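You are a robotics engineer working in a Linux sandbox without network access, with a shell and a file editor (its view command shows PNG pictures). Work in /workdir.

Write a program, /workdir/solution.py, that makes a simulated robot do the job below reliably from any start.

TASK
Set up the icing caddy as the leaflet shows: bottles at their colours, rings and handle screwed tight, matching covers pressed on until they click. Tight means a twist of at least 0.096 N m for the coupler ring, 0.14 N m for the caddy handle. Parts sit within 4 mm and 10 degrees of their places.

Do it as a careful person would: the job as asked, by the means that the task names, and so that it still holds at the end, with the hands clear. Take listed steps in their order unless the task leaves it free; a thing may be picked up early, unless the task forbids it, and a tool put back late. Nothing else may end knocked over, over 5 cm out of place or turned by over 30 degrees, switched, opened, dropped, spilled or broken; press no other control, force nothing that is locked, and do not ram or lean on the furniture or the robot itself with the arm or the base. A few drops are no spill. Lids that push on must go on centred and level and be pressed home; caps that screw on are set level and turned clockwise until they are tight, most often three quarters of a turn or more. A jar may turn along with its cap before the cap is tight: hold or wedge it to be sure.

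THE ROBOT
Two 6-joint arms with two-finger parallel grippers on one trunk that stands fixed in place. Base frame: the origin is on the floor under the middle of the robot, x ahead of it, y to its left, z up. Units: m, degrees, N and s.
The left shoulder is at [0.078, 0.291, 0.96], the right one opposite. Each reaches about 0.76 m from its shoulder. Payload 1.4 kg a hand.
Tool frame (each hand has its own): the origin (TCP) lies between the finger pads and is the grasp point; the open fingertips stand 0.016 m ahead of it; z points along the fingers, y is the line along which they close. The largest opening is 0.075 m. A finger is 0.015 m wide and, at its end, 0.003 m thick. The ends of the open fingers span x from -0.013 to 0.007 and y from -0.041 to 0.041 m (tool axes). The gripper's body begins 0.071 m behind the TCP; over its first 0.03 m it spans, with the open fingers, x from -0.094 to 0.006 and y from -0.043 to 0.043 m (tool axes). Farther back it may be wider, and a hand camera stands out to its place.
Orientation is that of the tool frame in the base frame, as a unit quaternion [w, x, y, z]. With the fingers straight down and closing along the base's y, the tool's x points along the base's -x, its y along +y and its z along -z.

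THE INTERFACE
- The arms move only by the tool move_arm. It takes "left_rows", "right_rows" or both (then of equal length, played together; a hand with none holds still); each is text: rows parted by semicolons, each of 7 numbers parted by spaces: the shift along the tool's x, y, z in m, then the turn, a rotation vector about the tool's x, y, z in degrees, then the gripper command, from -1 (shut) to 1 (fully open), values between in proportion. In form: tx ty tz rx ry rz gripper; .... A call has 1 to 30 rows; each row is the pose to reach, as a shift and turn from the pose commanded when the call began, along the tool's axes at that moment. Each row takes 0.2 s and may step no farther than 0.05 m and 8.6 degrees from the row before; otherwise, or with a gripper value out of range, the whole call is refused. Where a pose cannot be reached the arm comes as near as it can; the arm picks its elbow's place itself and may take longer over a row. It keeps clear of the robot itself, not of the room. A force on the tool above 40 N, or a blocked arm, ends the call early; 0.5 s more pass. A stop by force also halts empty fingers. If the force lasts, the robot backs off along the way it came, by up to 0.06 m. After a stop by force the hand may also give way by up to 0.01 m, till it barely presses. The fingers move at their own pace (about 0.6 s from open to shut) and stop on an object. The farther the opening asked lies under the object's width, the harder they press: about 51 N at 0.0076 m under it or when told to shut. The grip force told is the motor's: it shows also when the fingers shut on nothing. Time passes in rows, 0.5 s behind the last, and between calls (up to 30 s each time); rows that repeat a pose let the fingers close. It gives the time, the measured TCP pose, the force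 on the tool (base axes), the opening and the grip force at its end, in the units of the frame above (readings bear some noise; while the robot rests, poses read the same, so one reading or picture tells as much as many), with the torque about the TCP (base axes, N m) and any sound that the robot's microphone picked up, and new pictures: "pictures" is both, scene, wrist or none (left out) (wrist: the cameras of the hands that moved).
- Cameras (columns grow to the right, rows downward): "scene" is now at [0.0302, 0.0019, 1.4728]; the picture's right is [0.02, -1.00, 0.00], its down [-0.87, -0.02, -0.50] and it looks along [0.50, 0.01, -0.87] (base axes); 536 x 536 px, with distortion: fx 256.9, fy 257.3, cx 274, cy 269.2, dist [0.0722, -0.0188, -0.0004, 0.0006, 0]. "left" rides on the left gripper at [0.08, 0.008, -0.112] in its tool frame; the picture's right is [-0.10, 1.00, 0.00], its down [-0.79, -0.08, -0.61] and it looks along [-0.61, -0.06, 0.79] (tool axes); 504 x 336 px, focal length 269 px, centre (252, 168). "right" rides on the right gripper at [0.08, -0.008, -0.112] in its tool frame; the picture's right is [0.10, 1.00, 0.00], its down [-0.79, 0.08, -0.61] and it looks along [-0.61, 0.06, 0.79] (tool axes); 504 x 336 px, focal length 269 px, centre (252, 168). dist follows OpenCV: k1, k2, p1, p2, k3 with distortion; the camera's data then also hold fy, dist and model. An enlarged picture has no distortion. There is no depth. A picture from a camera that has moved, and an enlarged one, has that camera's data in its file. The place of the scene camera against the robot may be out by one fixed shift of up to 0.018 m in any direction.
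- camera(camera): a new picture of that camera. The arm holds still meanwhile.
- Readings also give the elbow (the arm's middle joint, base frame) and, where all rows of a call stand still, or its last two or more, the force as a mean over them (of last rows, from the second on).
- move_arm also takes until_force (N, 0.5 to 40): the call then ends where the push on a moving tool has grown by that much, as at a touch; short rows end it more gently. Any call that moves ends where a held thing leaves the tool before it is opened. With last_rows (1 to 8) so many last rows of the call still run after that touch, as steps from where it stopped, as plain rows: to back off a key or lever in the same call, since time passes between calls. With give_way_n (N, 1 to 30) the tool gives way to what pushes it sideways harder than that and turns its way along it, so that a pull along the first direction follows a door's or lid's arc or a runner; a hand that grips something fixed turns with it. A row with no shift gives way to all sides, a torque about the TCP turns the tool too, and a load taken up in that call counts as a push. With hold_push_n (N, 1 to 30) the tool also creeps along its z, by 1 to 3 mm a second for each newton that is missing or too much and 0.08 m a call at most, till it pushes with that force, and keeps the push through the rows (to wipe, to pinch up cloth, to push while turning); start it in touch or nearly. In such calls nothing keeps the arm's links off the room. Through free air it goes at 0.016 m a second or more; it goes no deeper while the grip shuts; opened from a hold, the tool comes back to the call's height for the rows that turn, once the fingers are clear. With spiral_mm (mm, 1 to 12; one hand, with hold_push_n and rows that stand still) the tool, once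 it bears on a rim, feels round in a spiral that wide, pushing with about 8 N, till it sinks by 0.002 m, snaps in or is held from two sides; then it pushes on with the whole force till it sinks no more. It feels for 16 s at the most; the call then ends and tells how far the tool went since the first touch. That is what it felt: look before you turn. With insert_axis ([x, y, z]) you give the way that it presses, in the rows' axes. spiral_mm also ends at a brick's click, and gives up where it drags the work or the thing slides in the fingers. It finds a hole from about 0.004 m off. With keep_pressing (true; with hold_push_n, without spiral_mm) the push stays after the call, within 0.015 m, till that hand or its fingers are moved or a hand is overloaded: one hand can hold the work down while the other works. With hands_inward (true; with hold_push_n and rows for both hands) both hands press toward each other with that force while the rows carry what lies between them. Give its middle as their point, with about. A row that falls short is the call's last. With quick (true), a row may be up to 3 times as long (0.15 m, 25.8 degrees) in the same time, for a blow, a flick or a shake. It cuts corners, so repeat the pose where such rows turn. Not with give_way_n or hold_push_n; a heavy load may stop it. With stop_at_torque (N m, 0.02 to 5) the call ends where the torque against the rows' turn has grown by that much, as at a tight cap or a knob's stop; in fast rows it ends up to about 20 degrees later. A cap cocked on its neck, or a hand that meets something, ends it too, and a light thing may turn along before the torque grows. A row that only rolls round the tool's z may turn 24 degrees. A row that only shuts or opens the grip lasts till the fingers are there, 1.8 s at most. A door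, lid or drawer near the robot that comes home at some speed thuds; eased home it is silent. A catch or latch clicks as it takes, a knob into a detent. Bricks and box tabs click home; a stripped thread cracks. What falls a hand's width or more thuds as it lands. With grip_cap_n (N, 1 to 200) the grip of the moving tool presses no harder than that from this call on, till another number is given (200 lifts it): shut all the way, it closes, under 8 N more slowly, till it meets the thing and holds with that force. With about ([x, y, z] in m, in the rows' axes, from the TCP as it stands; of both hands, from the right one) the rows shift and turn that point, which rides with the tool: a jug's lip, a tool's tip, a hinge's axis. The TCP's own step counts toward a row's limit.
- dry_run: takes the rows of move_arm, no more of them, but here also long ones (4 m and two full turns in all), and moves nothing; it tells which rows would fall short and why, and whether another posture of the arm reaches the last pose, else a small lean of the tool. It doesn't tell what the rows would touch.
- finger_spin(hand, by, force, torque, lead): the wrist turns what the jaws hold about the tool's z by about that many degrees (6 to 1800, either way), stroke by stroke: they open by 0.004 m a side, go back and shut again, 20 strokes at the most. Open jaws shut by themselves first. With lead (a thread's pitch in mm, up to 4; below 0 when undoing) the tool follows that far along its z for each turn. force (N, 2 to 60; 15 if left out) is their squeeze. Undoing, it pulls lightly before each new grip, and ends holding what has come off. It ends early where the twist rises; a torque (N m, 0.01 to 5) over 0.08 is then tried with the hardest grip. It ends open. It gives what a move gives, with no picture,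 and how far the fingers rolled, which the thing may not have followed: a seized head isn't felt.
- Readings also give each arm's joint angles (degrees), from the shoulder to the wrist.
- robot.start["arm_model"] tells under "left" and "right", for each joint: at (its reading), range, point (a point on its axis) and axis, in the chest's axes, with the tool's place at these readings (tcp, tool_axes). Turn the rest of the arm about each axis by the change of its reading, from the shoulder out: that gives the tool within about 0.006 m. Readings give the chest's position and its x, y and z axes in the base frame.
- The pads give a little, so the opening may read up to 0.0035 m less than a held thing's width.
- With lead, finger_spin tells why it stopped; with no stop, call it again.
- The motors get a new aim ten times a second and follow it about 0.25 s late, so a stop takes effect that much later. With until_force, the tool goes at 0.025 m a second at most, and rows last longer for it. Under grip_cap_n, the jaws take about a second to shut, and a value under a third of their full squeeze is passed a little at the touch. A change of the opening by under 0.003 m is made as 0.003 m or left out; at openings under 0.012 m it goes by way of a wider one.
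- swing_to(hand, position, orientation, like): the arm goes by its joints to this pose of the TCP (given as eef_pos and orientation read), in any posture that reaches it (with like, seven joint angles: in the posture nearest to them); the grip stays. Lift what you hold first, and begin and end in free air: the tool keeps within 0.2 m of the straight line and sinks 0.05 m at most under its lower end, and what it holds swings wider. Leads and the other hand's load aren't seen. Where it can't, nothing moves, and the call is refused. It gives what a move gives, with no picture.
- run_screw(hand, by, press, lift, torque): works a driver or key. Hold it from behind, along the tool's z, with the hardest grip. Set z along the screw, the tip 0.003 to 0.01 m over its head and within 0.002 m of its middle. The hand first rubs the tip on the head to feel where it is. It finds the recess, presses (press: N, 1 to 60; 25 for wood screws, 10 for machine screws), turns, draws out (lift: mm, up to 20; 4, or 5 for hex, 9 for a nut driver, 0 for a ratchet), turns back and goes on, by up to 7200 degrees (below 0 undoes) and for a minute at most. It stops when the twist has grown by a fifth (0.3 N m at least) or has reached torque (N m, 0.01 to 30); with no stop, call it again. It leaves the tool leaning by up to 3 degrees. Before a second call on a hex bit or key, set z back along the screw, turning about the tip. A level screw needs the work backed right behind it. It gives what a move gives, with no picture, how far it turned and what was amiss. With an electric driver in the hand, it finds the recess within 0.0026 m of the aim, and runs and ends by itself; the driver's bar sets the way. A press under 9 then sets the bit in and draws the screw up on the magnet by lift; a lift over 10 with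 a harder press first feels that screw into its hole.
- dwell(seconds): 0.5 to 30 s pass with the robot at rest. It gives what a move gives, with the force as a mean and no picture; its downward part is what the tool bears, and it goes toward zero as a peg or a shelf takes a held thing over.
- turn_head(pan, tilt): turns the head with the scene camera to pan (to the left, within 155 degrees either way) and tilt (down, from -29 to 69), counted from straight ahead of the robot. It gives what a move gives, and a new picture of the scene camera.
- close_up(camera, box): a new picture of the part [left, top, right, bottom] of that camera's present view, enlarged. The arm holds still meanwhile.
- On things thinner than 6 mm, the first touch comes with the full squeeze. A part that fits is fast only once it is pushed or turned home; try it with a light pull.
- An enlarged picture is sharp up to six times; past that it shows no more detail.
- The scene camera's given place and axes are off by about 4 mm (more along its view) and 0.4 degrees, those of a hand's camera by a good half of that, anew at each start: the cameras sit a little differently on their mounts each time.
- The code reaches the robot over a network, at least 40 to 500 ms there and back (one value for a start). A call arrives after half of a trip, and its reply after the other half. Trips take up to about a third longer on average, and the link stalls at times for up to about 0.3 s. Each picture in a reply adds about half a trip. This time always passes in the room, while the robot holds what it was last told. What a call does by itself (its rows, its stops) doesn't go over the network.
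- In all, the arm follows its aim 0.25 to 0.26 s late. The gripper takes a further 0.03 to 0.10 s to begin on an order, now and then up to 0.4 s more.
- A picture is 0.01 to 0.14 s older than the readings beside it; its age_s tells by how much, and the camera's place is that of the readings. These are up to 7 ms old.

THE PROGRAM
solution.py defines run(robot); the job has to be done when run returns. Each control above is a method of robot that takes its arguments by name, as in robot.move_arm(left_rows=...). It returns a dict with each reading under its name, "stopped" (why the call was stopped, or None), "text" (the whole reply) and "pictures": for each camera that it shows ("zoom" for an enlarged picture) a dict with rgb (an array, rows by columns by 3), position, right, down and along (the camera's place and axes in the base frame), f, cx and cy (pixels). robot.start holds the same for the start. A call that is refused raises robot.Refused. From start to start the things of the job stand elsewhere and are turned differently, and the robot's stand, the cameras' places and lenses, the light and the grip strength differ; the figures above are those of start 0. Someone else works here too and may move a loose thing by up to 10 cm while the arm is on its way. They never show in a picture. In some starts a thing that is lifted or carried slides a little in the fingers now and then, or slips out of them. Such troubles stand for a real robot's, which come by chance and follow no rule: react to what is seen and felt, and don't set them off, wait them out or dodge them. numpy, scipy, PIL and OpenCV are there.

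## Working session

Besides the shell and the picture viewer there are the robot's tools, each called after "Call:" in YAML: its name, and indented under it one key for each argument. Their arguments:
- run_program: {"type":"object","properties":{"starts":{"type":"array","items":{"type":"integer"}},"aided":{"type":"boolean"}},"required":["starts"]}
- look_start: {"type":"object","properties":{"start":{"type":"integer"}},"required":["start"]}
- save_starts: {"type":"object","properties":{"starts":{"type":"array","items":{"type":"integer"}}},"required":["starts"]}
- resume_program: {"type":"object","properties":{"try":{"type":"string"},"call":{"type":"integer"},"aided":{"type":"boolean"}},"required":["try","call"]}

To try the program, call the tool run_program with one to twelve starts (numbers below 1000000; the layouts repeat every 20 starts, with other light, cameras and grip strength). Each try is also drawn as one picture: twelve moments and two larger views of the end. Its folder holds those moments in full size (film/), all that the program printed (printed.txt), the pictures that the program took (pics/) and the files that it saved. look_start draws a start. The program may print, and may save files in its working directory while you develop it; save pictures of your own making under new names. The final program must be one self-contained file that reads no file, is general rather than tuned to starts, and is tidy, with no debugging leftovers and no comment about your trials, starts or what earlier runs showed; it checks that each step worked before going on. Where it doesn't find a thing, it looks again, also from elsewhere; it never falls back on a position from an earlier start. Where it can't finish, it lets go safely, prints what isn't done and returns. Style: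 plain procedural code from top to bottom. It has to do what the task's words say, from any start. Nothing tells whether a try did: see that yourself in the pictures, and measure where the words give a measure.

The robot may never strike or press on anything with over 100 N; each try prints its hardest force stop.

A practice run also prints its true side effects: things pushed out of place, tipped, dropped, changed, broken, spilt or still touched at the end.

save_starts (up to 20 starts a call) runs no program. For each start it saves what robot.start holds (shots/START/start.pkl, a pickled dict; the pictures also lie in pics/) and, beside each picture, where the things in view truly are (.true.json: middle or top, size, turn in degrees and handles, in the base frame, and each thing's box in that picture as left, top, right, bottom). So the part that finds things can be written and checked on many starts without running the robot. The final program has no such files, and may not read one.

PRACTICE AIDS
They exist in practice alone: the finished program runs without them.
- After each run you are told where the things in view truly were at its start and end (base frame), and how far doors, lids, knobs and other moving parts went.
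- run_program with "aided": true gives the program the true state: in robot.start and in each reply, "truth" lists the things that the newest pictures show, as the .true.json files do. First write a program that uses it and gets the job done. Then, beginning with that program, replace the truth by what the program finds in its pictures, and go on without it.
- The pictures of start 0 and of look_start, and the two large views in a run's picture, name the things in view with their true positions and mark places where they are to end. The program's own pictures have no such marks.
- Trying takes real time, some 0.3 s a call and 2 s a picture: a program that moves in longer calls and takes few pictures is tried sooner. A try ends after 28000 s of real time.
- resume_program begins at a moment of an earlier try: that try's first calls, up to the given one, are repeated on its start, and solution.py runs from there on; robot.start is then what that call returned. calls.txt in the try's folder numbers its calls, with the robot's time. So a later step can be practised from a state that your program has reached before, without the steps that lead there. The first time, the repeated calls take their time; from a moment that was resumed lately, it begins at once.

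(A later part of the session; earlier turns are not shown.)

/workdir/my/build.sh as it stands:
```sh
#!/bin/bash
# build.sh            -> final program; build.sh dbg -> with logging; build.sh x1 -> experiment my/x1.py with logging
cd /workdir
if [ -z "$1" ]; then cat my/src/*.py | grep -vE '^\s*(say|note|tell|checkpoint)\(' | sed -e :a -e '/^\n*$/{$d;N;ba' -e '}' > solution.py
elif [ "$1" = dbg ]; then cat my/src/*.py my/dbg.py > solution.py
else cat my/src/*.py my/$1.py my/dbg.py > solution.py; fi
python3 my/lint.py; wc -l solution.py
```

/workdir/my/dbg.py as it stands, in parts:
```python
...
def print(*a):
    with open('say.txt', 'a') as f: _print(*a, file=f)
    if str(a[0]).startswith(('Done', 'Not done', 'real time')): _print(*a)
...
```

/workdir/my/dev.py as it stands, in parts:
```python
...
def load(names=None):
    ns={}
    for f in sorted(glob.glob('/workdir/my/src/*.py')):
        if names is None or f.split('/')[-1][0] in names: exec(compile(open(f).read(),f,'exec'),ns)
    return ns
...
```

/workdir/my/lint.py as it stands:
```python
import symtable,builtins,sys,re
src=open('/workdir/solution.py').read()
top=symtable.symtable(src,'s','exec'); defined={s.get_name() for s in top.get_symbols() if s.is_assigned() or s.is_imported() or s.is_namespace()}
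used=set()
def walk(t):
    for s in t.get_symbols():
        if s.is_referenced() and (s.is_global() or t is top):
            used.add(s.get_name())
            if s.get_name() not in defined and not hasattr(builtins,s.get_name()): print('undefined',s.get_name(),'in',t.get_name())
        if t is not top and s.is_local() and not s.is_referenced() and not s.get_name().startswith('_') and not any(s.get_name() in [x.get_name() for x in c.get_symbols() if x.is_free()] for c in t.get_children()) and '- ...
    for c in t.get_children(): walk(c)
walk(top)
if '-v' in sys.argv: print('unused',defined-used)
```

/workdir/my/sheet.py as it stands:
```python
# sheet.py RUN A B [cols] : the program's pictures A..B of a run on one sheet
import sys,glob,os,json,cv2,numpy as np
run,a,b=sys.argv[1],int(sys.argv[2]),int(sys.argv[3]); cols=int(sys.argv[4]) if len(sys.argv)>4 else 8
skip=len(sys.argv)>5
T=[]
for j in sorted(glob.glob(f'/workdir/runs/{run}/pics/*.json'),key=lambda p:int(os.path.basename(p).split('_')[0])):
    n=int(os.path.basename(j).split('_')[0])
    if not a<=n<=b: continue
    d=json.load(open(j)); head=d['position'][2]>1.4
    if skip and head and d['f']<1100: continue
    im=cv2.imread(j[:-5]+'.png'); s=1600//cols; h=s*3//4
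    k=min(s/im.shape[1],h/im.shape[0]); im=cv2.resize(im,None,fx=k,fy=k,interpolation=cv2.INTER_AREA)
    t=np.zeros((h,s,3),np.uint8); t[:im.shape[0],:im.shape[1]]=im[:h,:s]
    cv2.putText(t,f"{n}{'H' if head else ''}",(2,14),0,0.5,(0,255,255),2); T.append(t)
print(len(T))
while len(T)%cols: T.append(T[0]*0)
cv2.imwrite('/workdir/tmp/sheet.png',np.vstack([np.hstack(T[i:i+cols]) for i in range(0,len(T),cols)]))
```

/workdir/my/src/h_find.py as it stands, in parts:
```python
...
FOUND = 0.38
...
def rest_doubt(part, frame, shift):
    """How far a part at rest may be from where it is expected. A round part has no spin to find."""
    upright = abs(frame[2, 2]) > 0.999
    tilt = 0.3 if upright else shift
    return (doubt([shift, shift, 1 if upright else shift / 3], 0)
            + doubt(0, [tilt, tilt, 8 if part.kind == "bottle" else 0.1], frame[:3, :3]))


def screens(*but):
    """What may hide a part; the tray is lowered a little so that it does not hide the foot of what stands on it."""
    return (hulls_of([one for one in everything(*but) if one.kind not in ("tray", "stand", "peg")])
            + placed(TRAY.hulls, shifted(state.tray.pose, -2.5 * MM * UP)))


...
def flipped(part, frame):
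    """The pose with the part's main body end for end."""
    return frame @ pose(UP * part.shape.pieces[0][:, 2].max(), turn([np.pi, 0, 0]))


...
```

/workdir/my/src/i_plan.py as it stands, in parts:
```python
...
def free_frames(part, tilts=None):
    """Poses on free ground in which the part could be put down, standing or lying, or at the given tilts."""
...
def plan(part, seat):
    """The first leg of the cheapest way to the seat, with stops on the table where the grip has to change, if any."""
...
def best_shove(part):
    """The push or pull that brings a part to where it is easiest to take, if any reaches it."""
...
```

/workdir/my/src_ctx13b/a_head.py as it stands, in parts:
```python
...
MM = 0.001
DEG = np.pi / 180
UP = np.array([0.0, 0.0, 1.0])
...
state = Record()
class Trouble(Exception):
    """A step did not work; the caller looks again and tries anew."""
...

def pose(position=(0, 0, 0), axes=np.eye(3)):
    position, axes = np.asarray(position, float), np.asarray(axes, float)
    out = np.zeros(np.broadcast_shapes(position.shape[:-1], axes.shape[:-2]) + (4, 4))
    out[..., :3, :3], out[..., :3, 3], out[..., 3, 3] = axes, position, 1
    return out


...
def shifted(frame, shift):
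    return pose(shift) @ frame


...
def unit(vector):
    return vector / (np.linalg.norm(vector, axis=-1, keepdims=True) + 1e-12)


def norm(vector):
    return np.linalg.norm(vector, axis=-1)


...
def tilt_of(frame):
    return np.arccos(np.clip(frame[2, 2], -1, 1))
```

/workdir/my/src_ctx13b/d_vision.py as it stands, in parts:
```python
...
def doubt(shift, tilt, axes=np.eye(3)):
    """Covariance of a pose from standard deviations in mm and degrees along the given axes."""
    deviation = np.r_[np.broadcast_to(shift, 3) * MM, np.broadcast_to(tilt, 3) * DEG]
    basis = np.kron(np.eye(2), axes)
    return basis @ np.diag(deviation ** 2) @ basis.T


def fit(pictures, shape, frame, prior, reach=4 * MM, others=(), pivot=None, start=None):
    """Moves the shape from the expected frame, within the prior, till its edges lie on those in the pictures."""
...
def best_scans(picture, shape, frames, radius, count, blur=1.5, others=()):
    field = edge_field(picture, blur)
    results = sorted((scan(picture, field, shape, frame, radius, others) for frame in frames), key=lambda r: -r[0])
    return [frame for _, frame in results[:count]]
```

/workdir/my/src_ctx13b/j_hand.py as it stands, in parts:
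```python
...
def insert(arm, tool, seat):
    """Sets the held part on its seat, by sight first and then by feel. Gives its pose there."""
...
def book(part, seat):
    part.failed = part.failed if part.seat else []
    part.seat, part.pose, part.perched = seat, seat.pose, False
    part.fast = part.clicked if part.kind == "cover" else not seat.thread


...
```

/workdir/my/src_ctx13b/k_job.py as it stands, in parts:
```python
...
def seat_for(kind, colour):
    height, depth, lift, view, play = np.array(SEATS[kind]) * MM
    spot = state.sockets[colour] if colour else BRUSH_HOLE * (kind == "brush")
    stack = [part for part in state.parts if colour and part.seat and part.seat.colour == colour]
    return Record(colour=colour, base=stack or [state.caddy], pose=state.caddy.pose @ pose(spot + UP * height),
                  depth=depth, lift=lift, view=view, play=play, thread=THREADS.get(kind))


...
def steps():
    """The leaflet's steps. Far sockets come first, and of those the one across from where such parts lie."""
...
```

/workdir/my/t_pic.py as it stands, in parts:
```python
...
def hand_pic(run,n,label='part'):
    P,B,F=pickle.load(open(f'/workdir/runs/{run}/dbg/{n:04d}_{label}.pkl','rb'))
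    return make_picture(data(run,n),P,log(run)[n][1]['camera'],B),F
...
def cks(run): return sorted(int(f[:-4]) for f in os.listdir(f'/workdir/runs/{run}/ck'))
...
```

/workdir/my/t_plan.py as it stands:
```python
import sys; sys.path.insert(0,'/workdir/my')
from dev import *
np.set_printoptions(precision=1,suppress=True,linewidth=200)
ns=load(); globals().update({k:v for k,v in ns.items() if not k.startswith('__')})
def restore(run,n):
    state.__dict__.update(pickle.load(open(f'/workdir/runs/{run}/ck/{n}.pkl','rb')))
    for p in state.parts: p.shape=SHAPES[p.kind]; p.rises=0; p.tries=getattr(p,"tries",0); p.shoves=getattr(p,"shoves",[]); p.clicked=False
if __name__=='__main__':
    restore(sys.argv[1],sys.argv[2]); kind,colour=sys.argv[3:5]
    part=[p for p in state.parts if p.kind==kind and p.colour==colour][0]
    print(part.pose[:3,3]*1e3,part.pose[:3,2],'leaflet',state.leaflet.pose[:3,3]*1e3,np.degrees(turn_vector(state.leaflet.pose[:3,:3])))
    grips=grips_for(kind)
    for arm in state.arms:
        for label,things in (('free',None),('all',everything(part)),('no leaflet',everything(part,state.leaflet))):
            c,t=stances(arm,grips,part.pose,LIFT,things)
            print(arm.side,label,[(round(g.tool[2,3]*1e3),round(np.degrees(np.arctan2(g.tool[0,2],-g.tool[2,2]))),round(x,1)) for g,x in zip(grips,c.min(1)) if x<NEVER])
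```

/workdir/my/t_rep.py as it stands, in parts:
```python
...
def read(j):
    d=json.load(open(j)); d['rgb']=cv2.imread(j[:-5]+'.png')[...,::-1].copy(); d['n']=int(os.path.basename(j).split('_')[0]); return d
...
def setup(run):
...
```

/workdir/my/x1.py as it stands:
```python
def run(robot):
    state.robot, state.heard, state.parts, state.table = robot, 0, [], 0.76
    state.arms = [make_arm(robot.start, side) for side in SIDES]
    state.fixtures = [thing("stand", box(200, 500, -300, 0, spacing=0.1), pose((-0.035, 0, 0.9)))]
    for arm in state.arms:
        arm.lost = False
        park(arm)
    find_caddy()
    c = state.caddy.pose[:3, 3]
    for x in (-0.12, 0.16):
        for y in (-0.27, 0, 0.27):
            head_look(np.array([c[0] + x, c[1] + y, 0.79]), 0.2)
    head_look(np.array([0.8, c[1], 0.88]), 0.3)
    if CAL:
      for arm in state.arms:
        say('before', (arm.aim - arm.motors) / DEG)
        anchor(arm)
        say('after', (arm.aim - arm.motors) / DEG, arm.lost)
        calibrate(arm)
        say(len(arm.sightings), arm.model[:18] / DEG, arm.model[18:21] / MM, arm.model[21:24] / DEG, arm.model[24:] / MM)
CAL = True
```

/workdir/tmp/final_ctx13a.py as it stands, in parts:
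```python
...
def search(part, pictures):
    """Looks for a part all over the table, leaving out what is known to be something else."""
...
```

View /workdir/tmp/sheet.png

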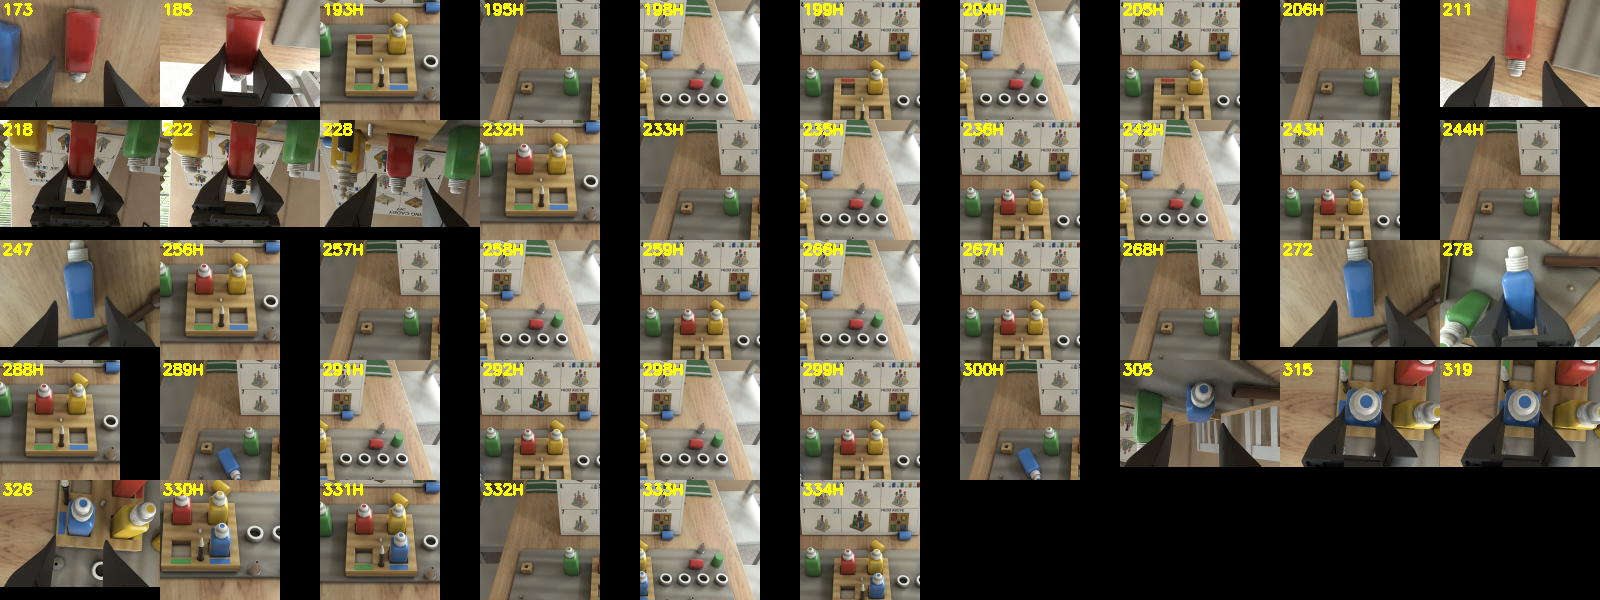

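```bash
cd /workdir && cat > my/t_legs.py <<'EOF'
# plans the whole job offline (grips and stops only), with ideal execution
import sys; sys.path.insert(0,'/workdir/my')
from t_plan import *
import os
log=[]; ns['say']=lambda *a: log.append(a)
for run in sys.argv[1:]:
    restore(run,min(int(f[:-4]) for f in os.listdir(f'/workdir/runs/{run}/ck'))); out=[]; t=time.time()
    for kind,colour in steps():
        legs=[]; part=None
        try:
            for _ in range(6):
                part=min((p for p in state.parts if p.kind==kind and p.colour in (None,colour) and not p.seat and p.pose is not None),key=lambda p:(tilt_of(p.pose)>.3,p.pose[0,3]))
                seat=seat_for(kind,colour); leg=plan(part,seat)
                if leg is None:
                    move=best_shove(part)
                    if move is None: raise Trouble('nothing')
                    legs.append('SHOVE'); part.shoves.append(unit(move.push)); part.pose=move.end; continue
                legs.append(leg.arm.side[0]); part.pose=leg.frame
                if leg.last: break
            book(part,seat)
            if seat.thread: part.pose=shifted(part.pose,-UP*seat.thread.length)
        except (Trouble,ValueError) as e:
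            legs.append('FAIL '+str(e)[:12]); part and book(part,seat)
        if len(legs)>1 or 'FAIL' in legs[0]: out.append(kind[:2]+':'+','.join(legs))
    print(run,round(time.time()-t),*out,flush=True)
EOF
export OMP_NUM_THREADS=1 OPENBLAS_NUM_THREADS=1
(python3 my/t_legs.py 033_start40 030_start1 031_start22 033_start43 031_start4 031_start5 033_start46 033_start47 031_start28 033_start49 > tmp/legs_a.txt 2>&1 &) ; (python3 my/t_legs.py 033_start50 033_start51 031_start32 033_start53 031_start34 033_start55 031_start16 033_start57 033_start58 033_start59 > tmp/legs_b.txt 2>&1 &); python3 - <<'EOF'
import glob,os
for r in ('042_start405','042_start411','042_start404'):
    print(r,max(int(os.path.basename(j).split('_')[0]) for j in glob.glob(f'/workdir/runs/{r}/pics/*.json')))
EOF
python3 my/sheet.py 042_start405 1300 1420 8 skip
```

```text
042_start405 1532
042_start411 1678
042_start404 1592
16
```

View /workdir/tmp/sheet.png

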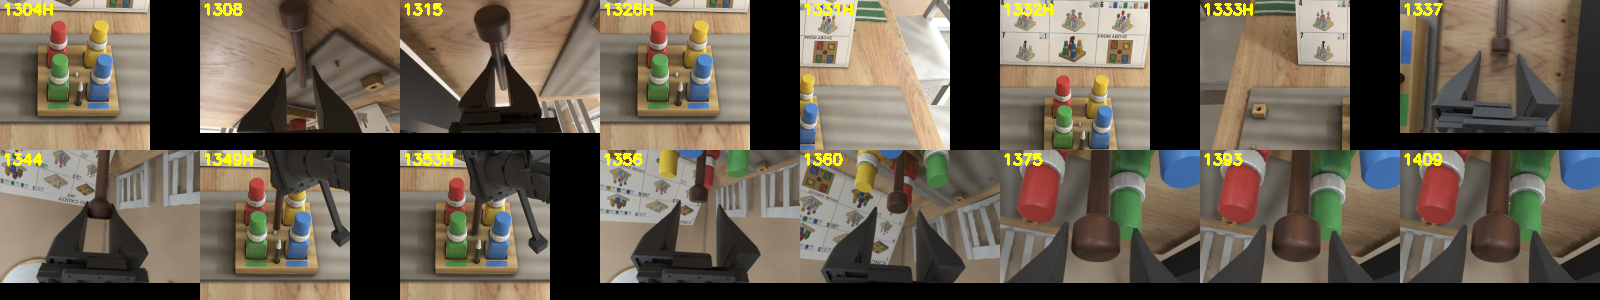

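```bash
cd /workdir && cat > my/hands.py <<'EOF'
# hands.py OUT cols RUN A B [RUN A B ...] : hand-camera pictures only
import sys,glob,os,json,cv2,numpy as np
out,cols=sys.argv[1],int(sys.argv[2]); T=[]; s=1600//cols; h=s*2//3
for run,a,b in zip(sys.argv[3::3],sys.argv[4::3],sys.argv[5::3]):
    for j in sorted(glob.glob(f'/workdir/runs/{run}/pics/*.json'),key=lambda p:int(os.path.basename(p).split('_')[0])):
        n=int(os.path.basename(j).split('_')[0])
        if not int(a)<=n<=int(b) or json.load(open(j))['position'][2]>1.4: continue
        t=cv2.resize(cv2.imread(j[:-5]+'.png'),(s,h),interpolation=cv2.INTER_AREA); cv2.putText(t,f"{run[-3:]}:{n}",(2,14),0,0.5,(0,255,255),2); T.append(t)
while len(T)%cols: T.append(T[0]*0)
cv2.imwrite(out,np.vstack([np.hstack(T[i:i+cols]) for i in range(0,len(T),cols)]))
EOF
python3 my/hands.py tmp/sheet.png 8 042_start405 1235 1304 042_start411 1130 1440
```

```text
(no output)
```

View /workdir/tmp/sheet.png

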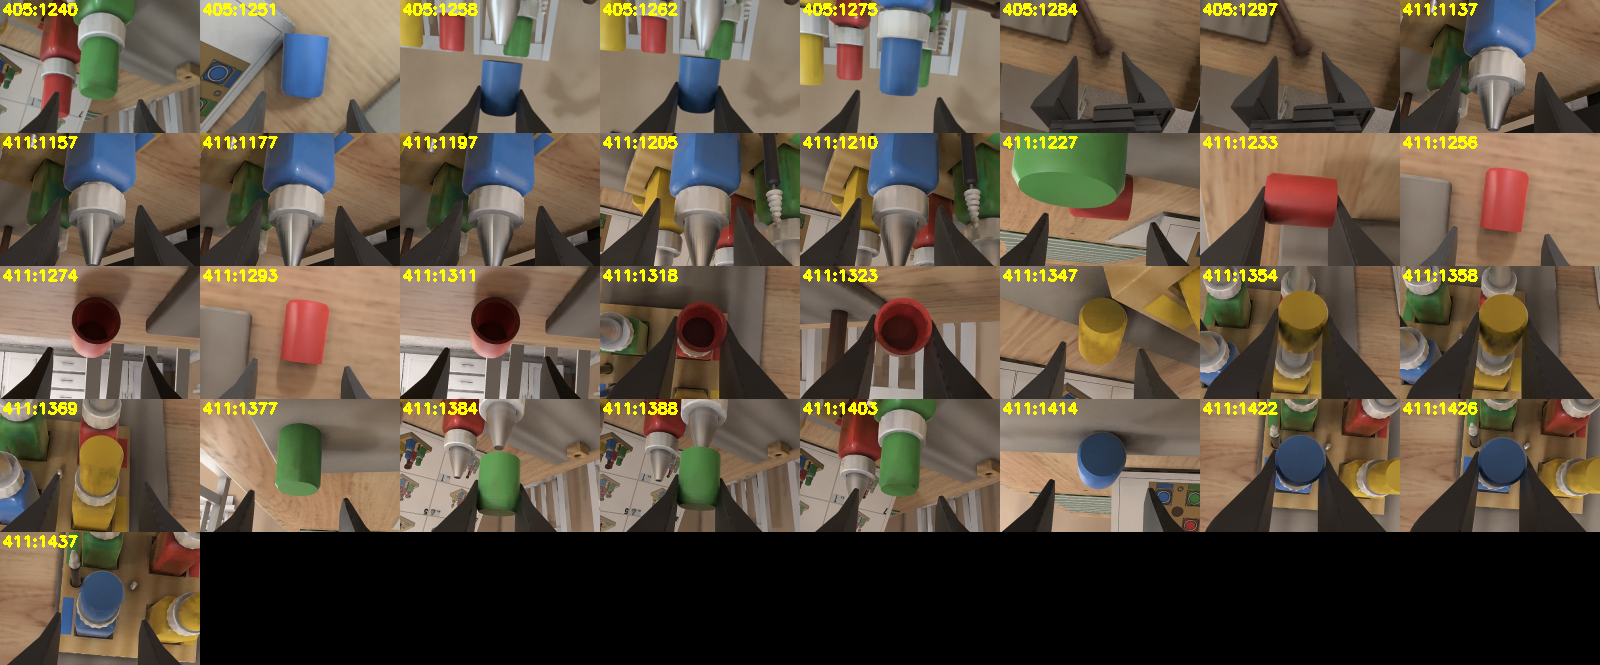

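```bash
cd /workdir && for i in $(seq 55); do pgrep -f t_legs.py >/dev/null || break; sleep 10; done; cat tmp/legs_a.txt tmp/legs_b.txt
```

```text
033_start40 26 bo:l,l co:r,l co:r,r
030_start1 78 bo:l,l ti:SHOVE,r,l
031_start22 20 ti:l,r ti:FAIL min() iterab ti:FAIL min() iterab co:r,r co:r,r
033_start43 26 bo:l,l bo:l,l co:r,r
031_start4 19 ti:FAIL min() iterab co:r,r
031_start5 20
033_start46 21 bo:l,r ti:l,l
033_start47 27 ti:r,r ha:l,l
031_start28 24 bo:l,l co:r,l
033_start49 26 ti:r,l co:r,r co:r,r
033_start50 26 bo:r,r bo:l,r co:r,r
033_start51 22 bo:l,r ti:r,l
031_start32 93 bo:l,r ti:SHOVE,r co:r,r co:r,l
033_start53 31 ti:r,r co:r,r co:r,r
031_start34 31 bo:l,l bo:FAIL min() iterab co:r,r co:r,r co:r,r
033_start55 39 ti:FAIL min() iterab co:SHOVE,SHOVE,r,r
031_start16 32 bo:r,r bo:l,r co:r,l ha:l,l
033_start57 44 ti:FAIL min() iterab co:SHOVE,SHOVE,r,r
033_start58 29 ti:r,l co:r,r co:r,l
033_start59 26 ti:r,r co:r,r co:r,r
```

```bash
cd /workdir && export OMP_NUM_THREADS=1 OPENBLAS_NUM_THREADS=1 && python3 - <<'EOF'
s=open('/workdir/my/t_legs.py').read()
s=s.replace("log=[];","import re; exec(re.search(r'^def free_frames.*?(?=\\n\\n\\n)',open('/workdir/my/src_ctx13b/i_plan.py').read(),re.S|re.M)[0],ns)\nlog=[];")
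open('/workdir/tmp/t_legs_old.py','w').write(s)
EOF
(python3 tmp/t_legs_old.py 030_start1 033_start57 > tmp/o1.txt 2>&1 &); python3 tmp/t_legs_old.py 031_start32 033_start55; sleep 20; cat tmp/o1.txt; my/build.sh; awk 'length>120 {print FILENAME": "FNR": "length}' solution.py; diff tmp/final_ctx13a.py solution.py; sed -n 1,30p solution.py; sed -n 160,215p my/src/j_hand.py
```

```text
031_start32 86 bo:l,r ti:SHOVE,r co:r,r co:r,l
033_start55 36 ti:FAIL min() iterab co:SHOVE,SHOVE,r,r
030_start1 75 bo:l,l ti:SHOVE,r,l
033_start57 43 ti:FAIL min() iterab co:SHOVE,SHOVE,r,r
2101 solution.py
872c872
< RESTS = {"bottle": (0, 52, 64, 77, 90), "handle": (0, 82, 87, 93), "cover": (0, 90, 180), "ring": (0, 90, 180),
---
> RESTS = {"bottle": (0, 52, 64, 77, 90, 180), "handle": (0, 82, 87, 93), "cover": (0, 90, 180), "ring": (0, 90, 180),
960c960
<         rolls = range(0, 90, 15) if kind == "bottle" and not tilt else (0,)
---
>         rolls = range(0, 90, 15) if kind == "bottle" and tilt % 180 == 0 else (0,)
1001c1001,1002
<     return frame @ pose(2 * part.shape.middle, turn([np.pi, 0, 0]))
---
>     """The pose with the part's main body end for end."""
>     return frame @ pose(UP * part.shape.pieces[0][:, 2].max(), turn([np.pi, 0, 0]))
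1011c1012
<     return [spun(frame, 45 * DEG)] if part.kind == "bottle" and tilt_of(frame) > 30 * DEG else []
---
>     return [spun(frame, 45 * DEG), flipped(part, frame)] if part.kind == "bottle" and tilt_of(frame) > 30 * DEG else []
1229,1230c1230,1232
<         around = grid[:, None] + np.vstack([rim * radius, rim * (radius + 25 * MM), rim * radius / 2]) + UP * 10 * MM
<         room = np.where(even, gaps(around, things, floor=False).min(1), -1)
---
>         disc = np.vstack([rim * span for span in (0.2 * radius, 0.6 * radius, radius, radius + 25 * MM)])
>         room = gaps(grid[:, None] + disc + UP * 10 * MM, things, floor=False).min(1)
>         room[~even | over(state.caddy, grid, 0)] = -1
1239c1241,1242
<     return frames
---
>     body = np.vstack([part.shape.skin, part.shape.skin * UP])
>     return [frame for frame in frames if gaps(apply(frame, body)[None], things, floor=False).min() > 10 * MM]
"""Sets up the icing caddy: brush, bottles, tips, rings, covers and handle, in the leaflet's order.

All poses are 4 x 4 matrices in metres. The world frame is the base frame as the head camera sees it.
A part's frame lies in the middle of its foot with z along its axis; the caddy's lies in the middle of its top.
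"""
import contextlib
import functools
import itertools
from types import SimpleNamespace as Record

import cv2
import numpy as np
from scipy.optimize import least_squares, linear_sum_assignment
from scipy.sparse.csgraph import dijkstra
from scipy.spatial import ConvexHull
from scipy.spatial.transform import Rotation

MM = 0.001
DEG = np.pi / 180
UP = np.array([0.0, 0.0, 1.0])
SIDES = {"left": 1, "right": -1}

state = Record()


class Trouble(Exception):
    """A step did not work; the caller looks again and tries anew."""


class Hindered(Trouble):
    """Measures how the part lies in the fingers: it can slide and turn between them, but hardly sideways."""
    part, tool, others, expected = arm.held, tool_of(arm), screens(), held_pose(arm)
    prior = doubt([2, 0.7, 2], [0.7, 2, 0.7], tool[:3, :3])

    def refine(start, reach, slack=1):
        return fit([picture], part.shape, start, slack * prior, reach, others, tool[:3, 3])

    def distances(frame):
        return np.sort(norm(apply(frame, [0 * UP, part.shape.height * UP]) - picture.pose[:3, 3]))

    def merit(one):
        """A change of distance is believed less readily: a glossy rim makes a part look narrower than it is."""
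        change = abs(distances(one.pose) - distances(expected)).max()
        return one.support - min(0.015 * change / MM, 0.11) + 0.03 * (one is found)

    found = refine(expected, 4 * MM)
    if found.support < 0.7:
        starts = [expected] + [flipped(part, expected)] * (part.kind in TWO_FACED)
        starts = [start for frame in starts for start in slides(picture, part.shape, frame, tool)]
        found = max([found] + [refine(refine(start, 3 * MM, 4).pose, 2 * MM) for start in starts], key=merit)
    say("  held", round(found.support, 2), found.count, (inverse(tool) @ found.pose @ inverse(arm.grip))[:3, 3] / MM, turn_vector((inverse(tool) @ found.pose @ inverse(arm.grip))[:3, :3]) / DEG)
    if found.support > 0.4:
        arm.grip = inverse(tool) @ found.pose


def aligned(frame, goal, square):
    """The goal, spun about its axis to come nearest to the frame; a square part only by quarter turns."""
    near = turn(between(frame[:3, 2], goal[:3, 2])) @ frame[:3, :3]
    spin = turn_vector(goal[:3, :3].T @ near)[2]
    return spun(goal, np.round(spin / (np.pi / 2)) * np.pi / 2 if square else spin)


def let_go(arm):
    """Opens the fingers, at first only a little so that a round part cannot roll off, and draws them out."""
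    part, tool, width = arm.held, tool_of(arm), arm.width + 1 * MM
    part.pose = held_pose(arm)
    way = line(tool, backed(tool, arm.hold.back), 20 * MM)
    arm.held, arm.retreat = None, way[-1]
    if tilt_of(part.pose) > 45 * DEG:
        set_fingers(arm, width + 4 * MM)
        state.robot.dwell(seconds=2)
    set_fingers(arm, opening_for(way, width, part))
    withdraw(arm)


def withdraw(arm, **options):
    """Takes the hand out the way it came, as far as the arm can follow."""
    way = line(tool_of(arm), arm.retreat, 6 * MM)
    arm.retreat, arm.push = None, np.zeros(3)
    within = np.cumprod(joints_for(arm, shifted(way, arm.trim))[1] > -2 * DEG) > 0
    if within.any():
        trace(arm, way[within], **options)


def put_down(arm, tool, frame):
    """Puts the held part on the ground, to be taken anew with another grip."""
```

```bash
cd /workdir && export OMP_NUM_THREADS=1 OPENBLAS_NUM_THREADS=1 && cat > tmp/t13c.py <<'EOF'
import sys; sys.path.insert(0,'/workdir/my')
from t_pic import *
import glob
for run in sys.argv[1:]:
    lines=open(f'/workdir/runs/{run}/say.txt').read().splitlines()
    ns_=[int(m[1]) for l in lines if (m:=re.match(r'\s*\[(\d+)\]\s+part \w+ bottle',l))]
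    for n in ns_:
        fs=[f for k in (n,n-1,n+1) for f in glob.glob(f'/workdir/runs/{run}/dbg/{k:04d}_part.pkl')]
        if not fs: continue
        k=int(os.path.basename(fs[0])[:4]); P,F=hand_pic(run,k)
        frame=F[0] if isinstance(F[0],np.ndarray) and F[0].shape==(4,4) else F[0][1]
        if tilt_of(frame)<30*DEG: continue
        restore(run,max(c for c in cks(run) if c<=k)); part=min((p for p in state.parts if p.kind=='bottle' and p.pose is not None),key=lambda p:norm((p.pose-frame)[:3,3]))
        others=screens(part); out=[]
        for f,r in ((frame,2*MM),(flipped(part,frame),2*MM),(flipped(part,frame),25*MM)):
            out.append(round(max(fit([P],part.shape,f,rest_doubt(part,f,3)+doubt([0,0,2],0),4*MM,others,start=s).support for s in [f]+best_scans(P,part.shape,[f],r,1,others=others)),2))
        print(run,k,*out,flush=True)
EOF
cat > tmp/t13d.py <<'EOF'
import sys; sys.path.insert(0,'/workdir/my')
from t_rep import *
for run in sys.argv[1:]:
    pics=setup(run); out=[]
    for p in state.parts[:4]:
        f=search(p,pics); out.append((round(float(f.mark),2),round(tilt_of(f.pose)/DEG)))
        if f.mark>FOUND: p.pose=f.pose
    print(run,out,flush=True)
EOF
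(python3 tmp/t13d.py 041_start400 041_start401 042_start403 042_start406 042_start408 042_start411 > tmp/o2.txt 2>&1 &); python3 tmp/t13c.py 033_start40 033_start43 033_start46 033_start50 033_start51 039_start72 039_start74 039_start94 039_start114 2>&1 | tail -40; for i in $(seq 40); do pgrep -f t13d.py >/dev/null || break; sleep 8; done; cat tmp/o2.txt
```

```text
Traceback (most recent call last):
  File "/workdir/tmp/t13c.py", line 10, in <module>
    k=int(os.path.basename(fs[0])[:4]); P,F=hand_pic(run,k)
                                            ~~~~~~~~^^^^^^^
  File "/workdir/my/t_pic.py", line 15, in hand_pic
    return make_picture(data(run,n),P,log(run)[n][1]['camera'],B),F
                        ~~~~^^^^^^^
  File "/workdir/my/t_pic.py", line 10, in data
    v=dict(log(run)[n][2]['pictures']['zoom']); v['rgb']=cv2.imdecode(v['rgb'],1); return v
           ~~~^^^^^
  File "/workdir/my/t_pic.py", line 7, in log
    if run not in _L: _L.clear(); _L[run]=pickle.load(open(f'/workdir/runs/{run}/log.pkl','rb'))
                                                      ~~~~^^^^^^^^^^^^^^^^^^^^^^^^^^^^^^^^^^^^^
FileNotFoundError: [Errno 2] No such file or directory: '/workdir/runs/033_start40/log.pkl'
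041_start400 [(0.71, 90), (0.67, 0), (0.69, 0), (0.7, 0)]
041_start401 [(0.63, 0), (0.74, 55), (0.66, 0), (0.56, 0)]
042_start403 [(0.7, 0), (0.63, 90), (0.7, 66), (0.62, 0)]
042_start406 [(0.73, 0), (0.7, 0), (0.71, 0), (0.7, 88)]
042_start408 [(0.65, 0), (0.65, 0), (0.66, 63), (0.59, 0)]
042_start411 [(0.59, 0), (0.72, 0), (0.73, 0), (0.75, 90)]
```

```bash
cd /workdir && export OMP_NUM_THREADS=1 OPENBLAS_NUM_THREADS=1 && R=$(ls runs/03*/log.pkl | cut -d/ -f2 | grep -v "^03[567]" | tr '\n' ' '); echo $R; timeout 400 python3 tmp/t13c.py $R 2>&1 | tail -45
```

```text
030_start17 032_start35 034_start43 039_start112 039_start114 039_start72 039_start74 039_start92 039_start94
Traceback (most recent call last):
  File "/workdir/tmp/t13c.py", line 13, in <module>
    restore(run,max(c for c in cks(run) if c<=k)); part=min((p for p in state.parts if p.kind=='bottle' and p.pose is not None),key=lambda p:norm((p.pose-frame)[:3,3]))
                               ~~~^^^^^
  File "/workdir/my/t_pic.py", line 17, in cks
    def cks(run): return sorted(int(f[:-4]) for f in os.listdir(f'/workdir/runs/{run}/ck'))
                                                     ~~~~~~~~~~^^^^^^^^^^^^^^^^^^^^^^^^^^^
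FileNotFoundError: [Errno 2] No such file or directory: '/workdir/runs/034_start43/ck'
```

```bash
cd /workdir && export OMP_NUM_THREADS=1 OPENBLAS_NUM_THREADS=1 && timeout 400 python3 tmp/t13c.py 039_start112 039_start114 039_start72 039_start74 039_start92 039_start94 2>&1 | tail -45
```

```text
039_start112 121 0.58 0.53 0.53
039_start112 151 0.68 0.56 0.56
039_start114 163 0.71 0.45 0.45
039_start114 194 0.74 0.64 0.64
039_start114 269 0.19 0.17 0.18
039_start114 289 0.71 0.5 0.5
039_start114 317 0.67 0.59 0.59
039_start74 160 0.72 0.53 0.5
039_start74 191 0.76 0.67 0.65
039_start74 228 0.78 0.67 0.67
039_start74 303 0.4 0.51 0.51
039_start74 367 0.42 0.41 0.41
039_start74 393 0.66 0.63 0.63
039_start94 150 0.74 0.49 0.49
039_start94 176 0.76 0.55 0.55
039_start94 208 0.67 0.47 0.45
039_start94 232 0.73 0.46 0.53
039_start94 258 0.71 0.64 0.67
```

```bash
cd /workdir && my/build.sh && cp solution.py tmp/final_ctx13b.py && cp -r my/src my/src_ctx13c
```

```text
2101 solution.py
```

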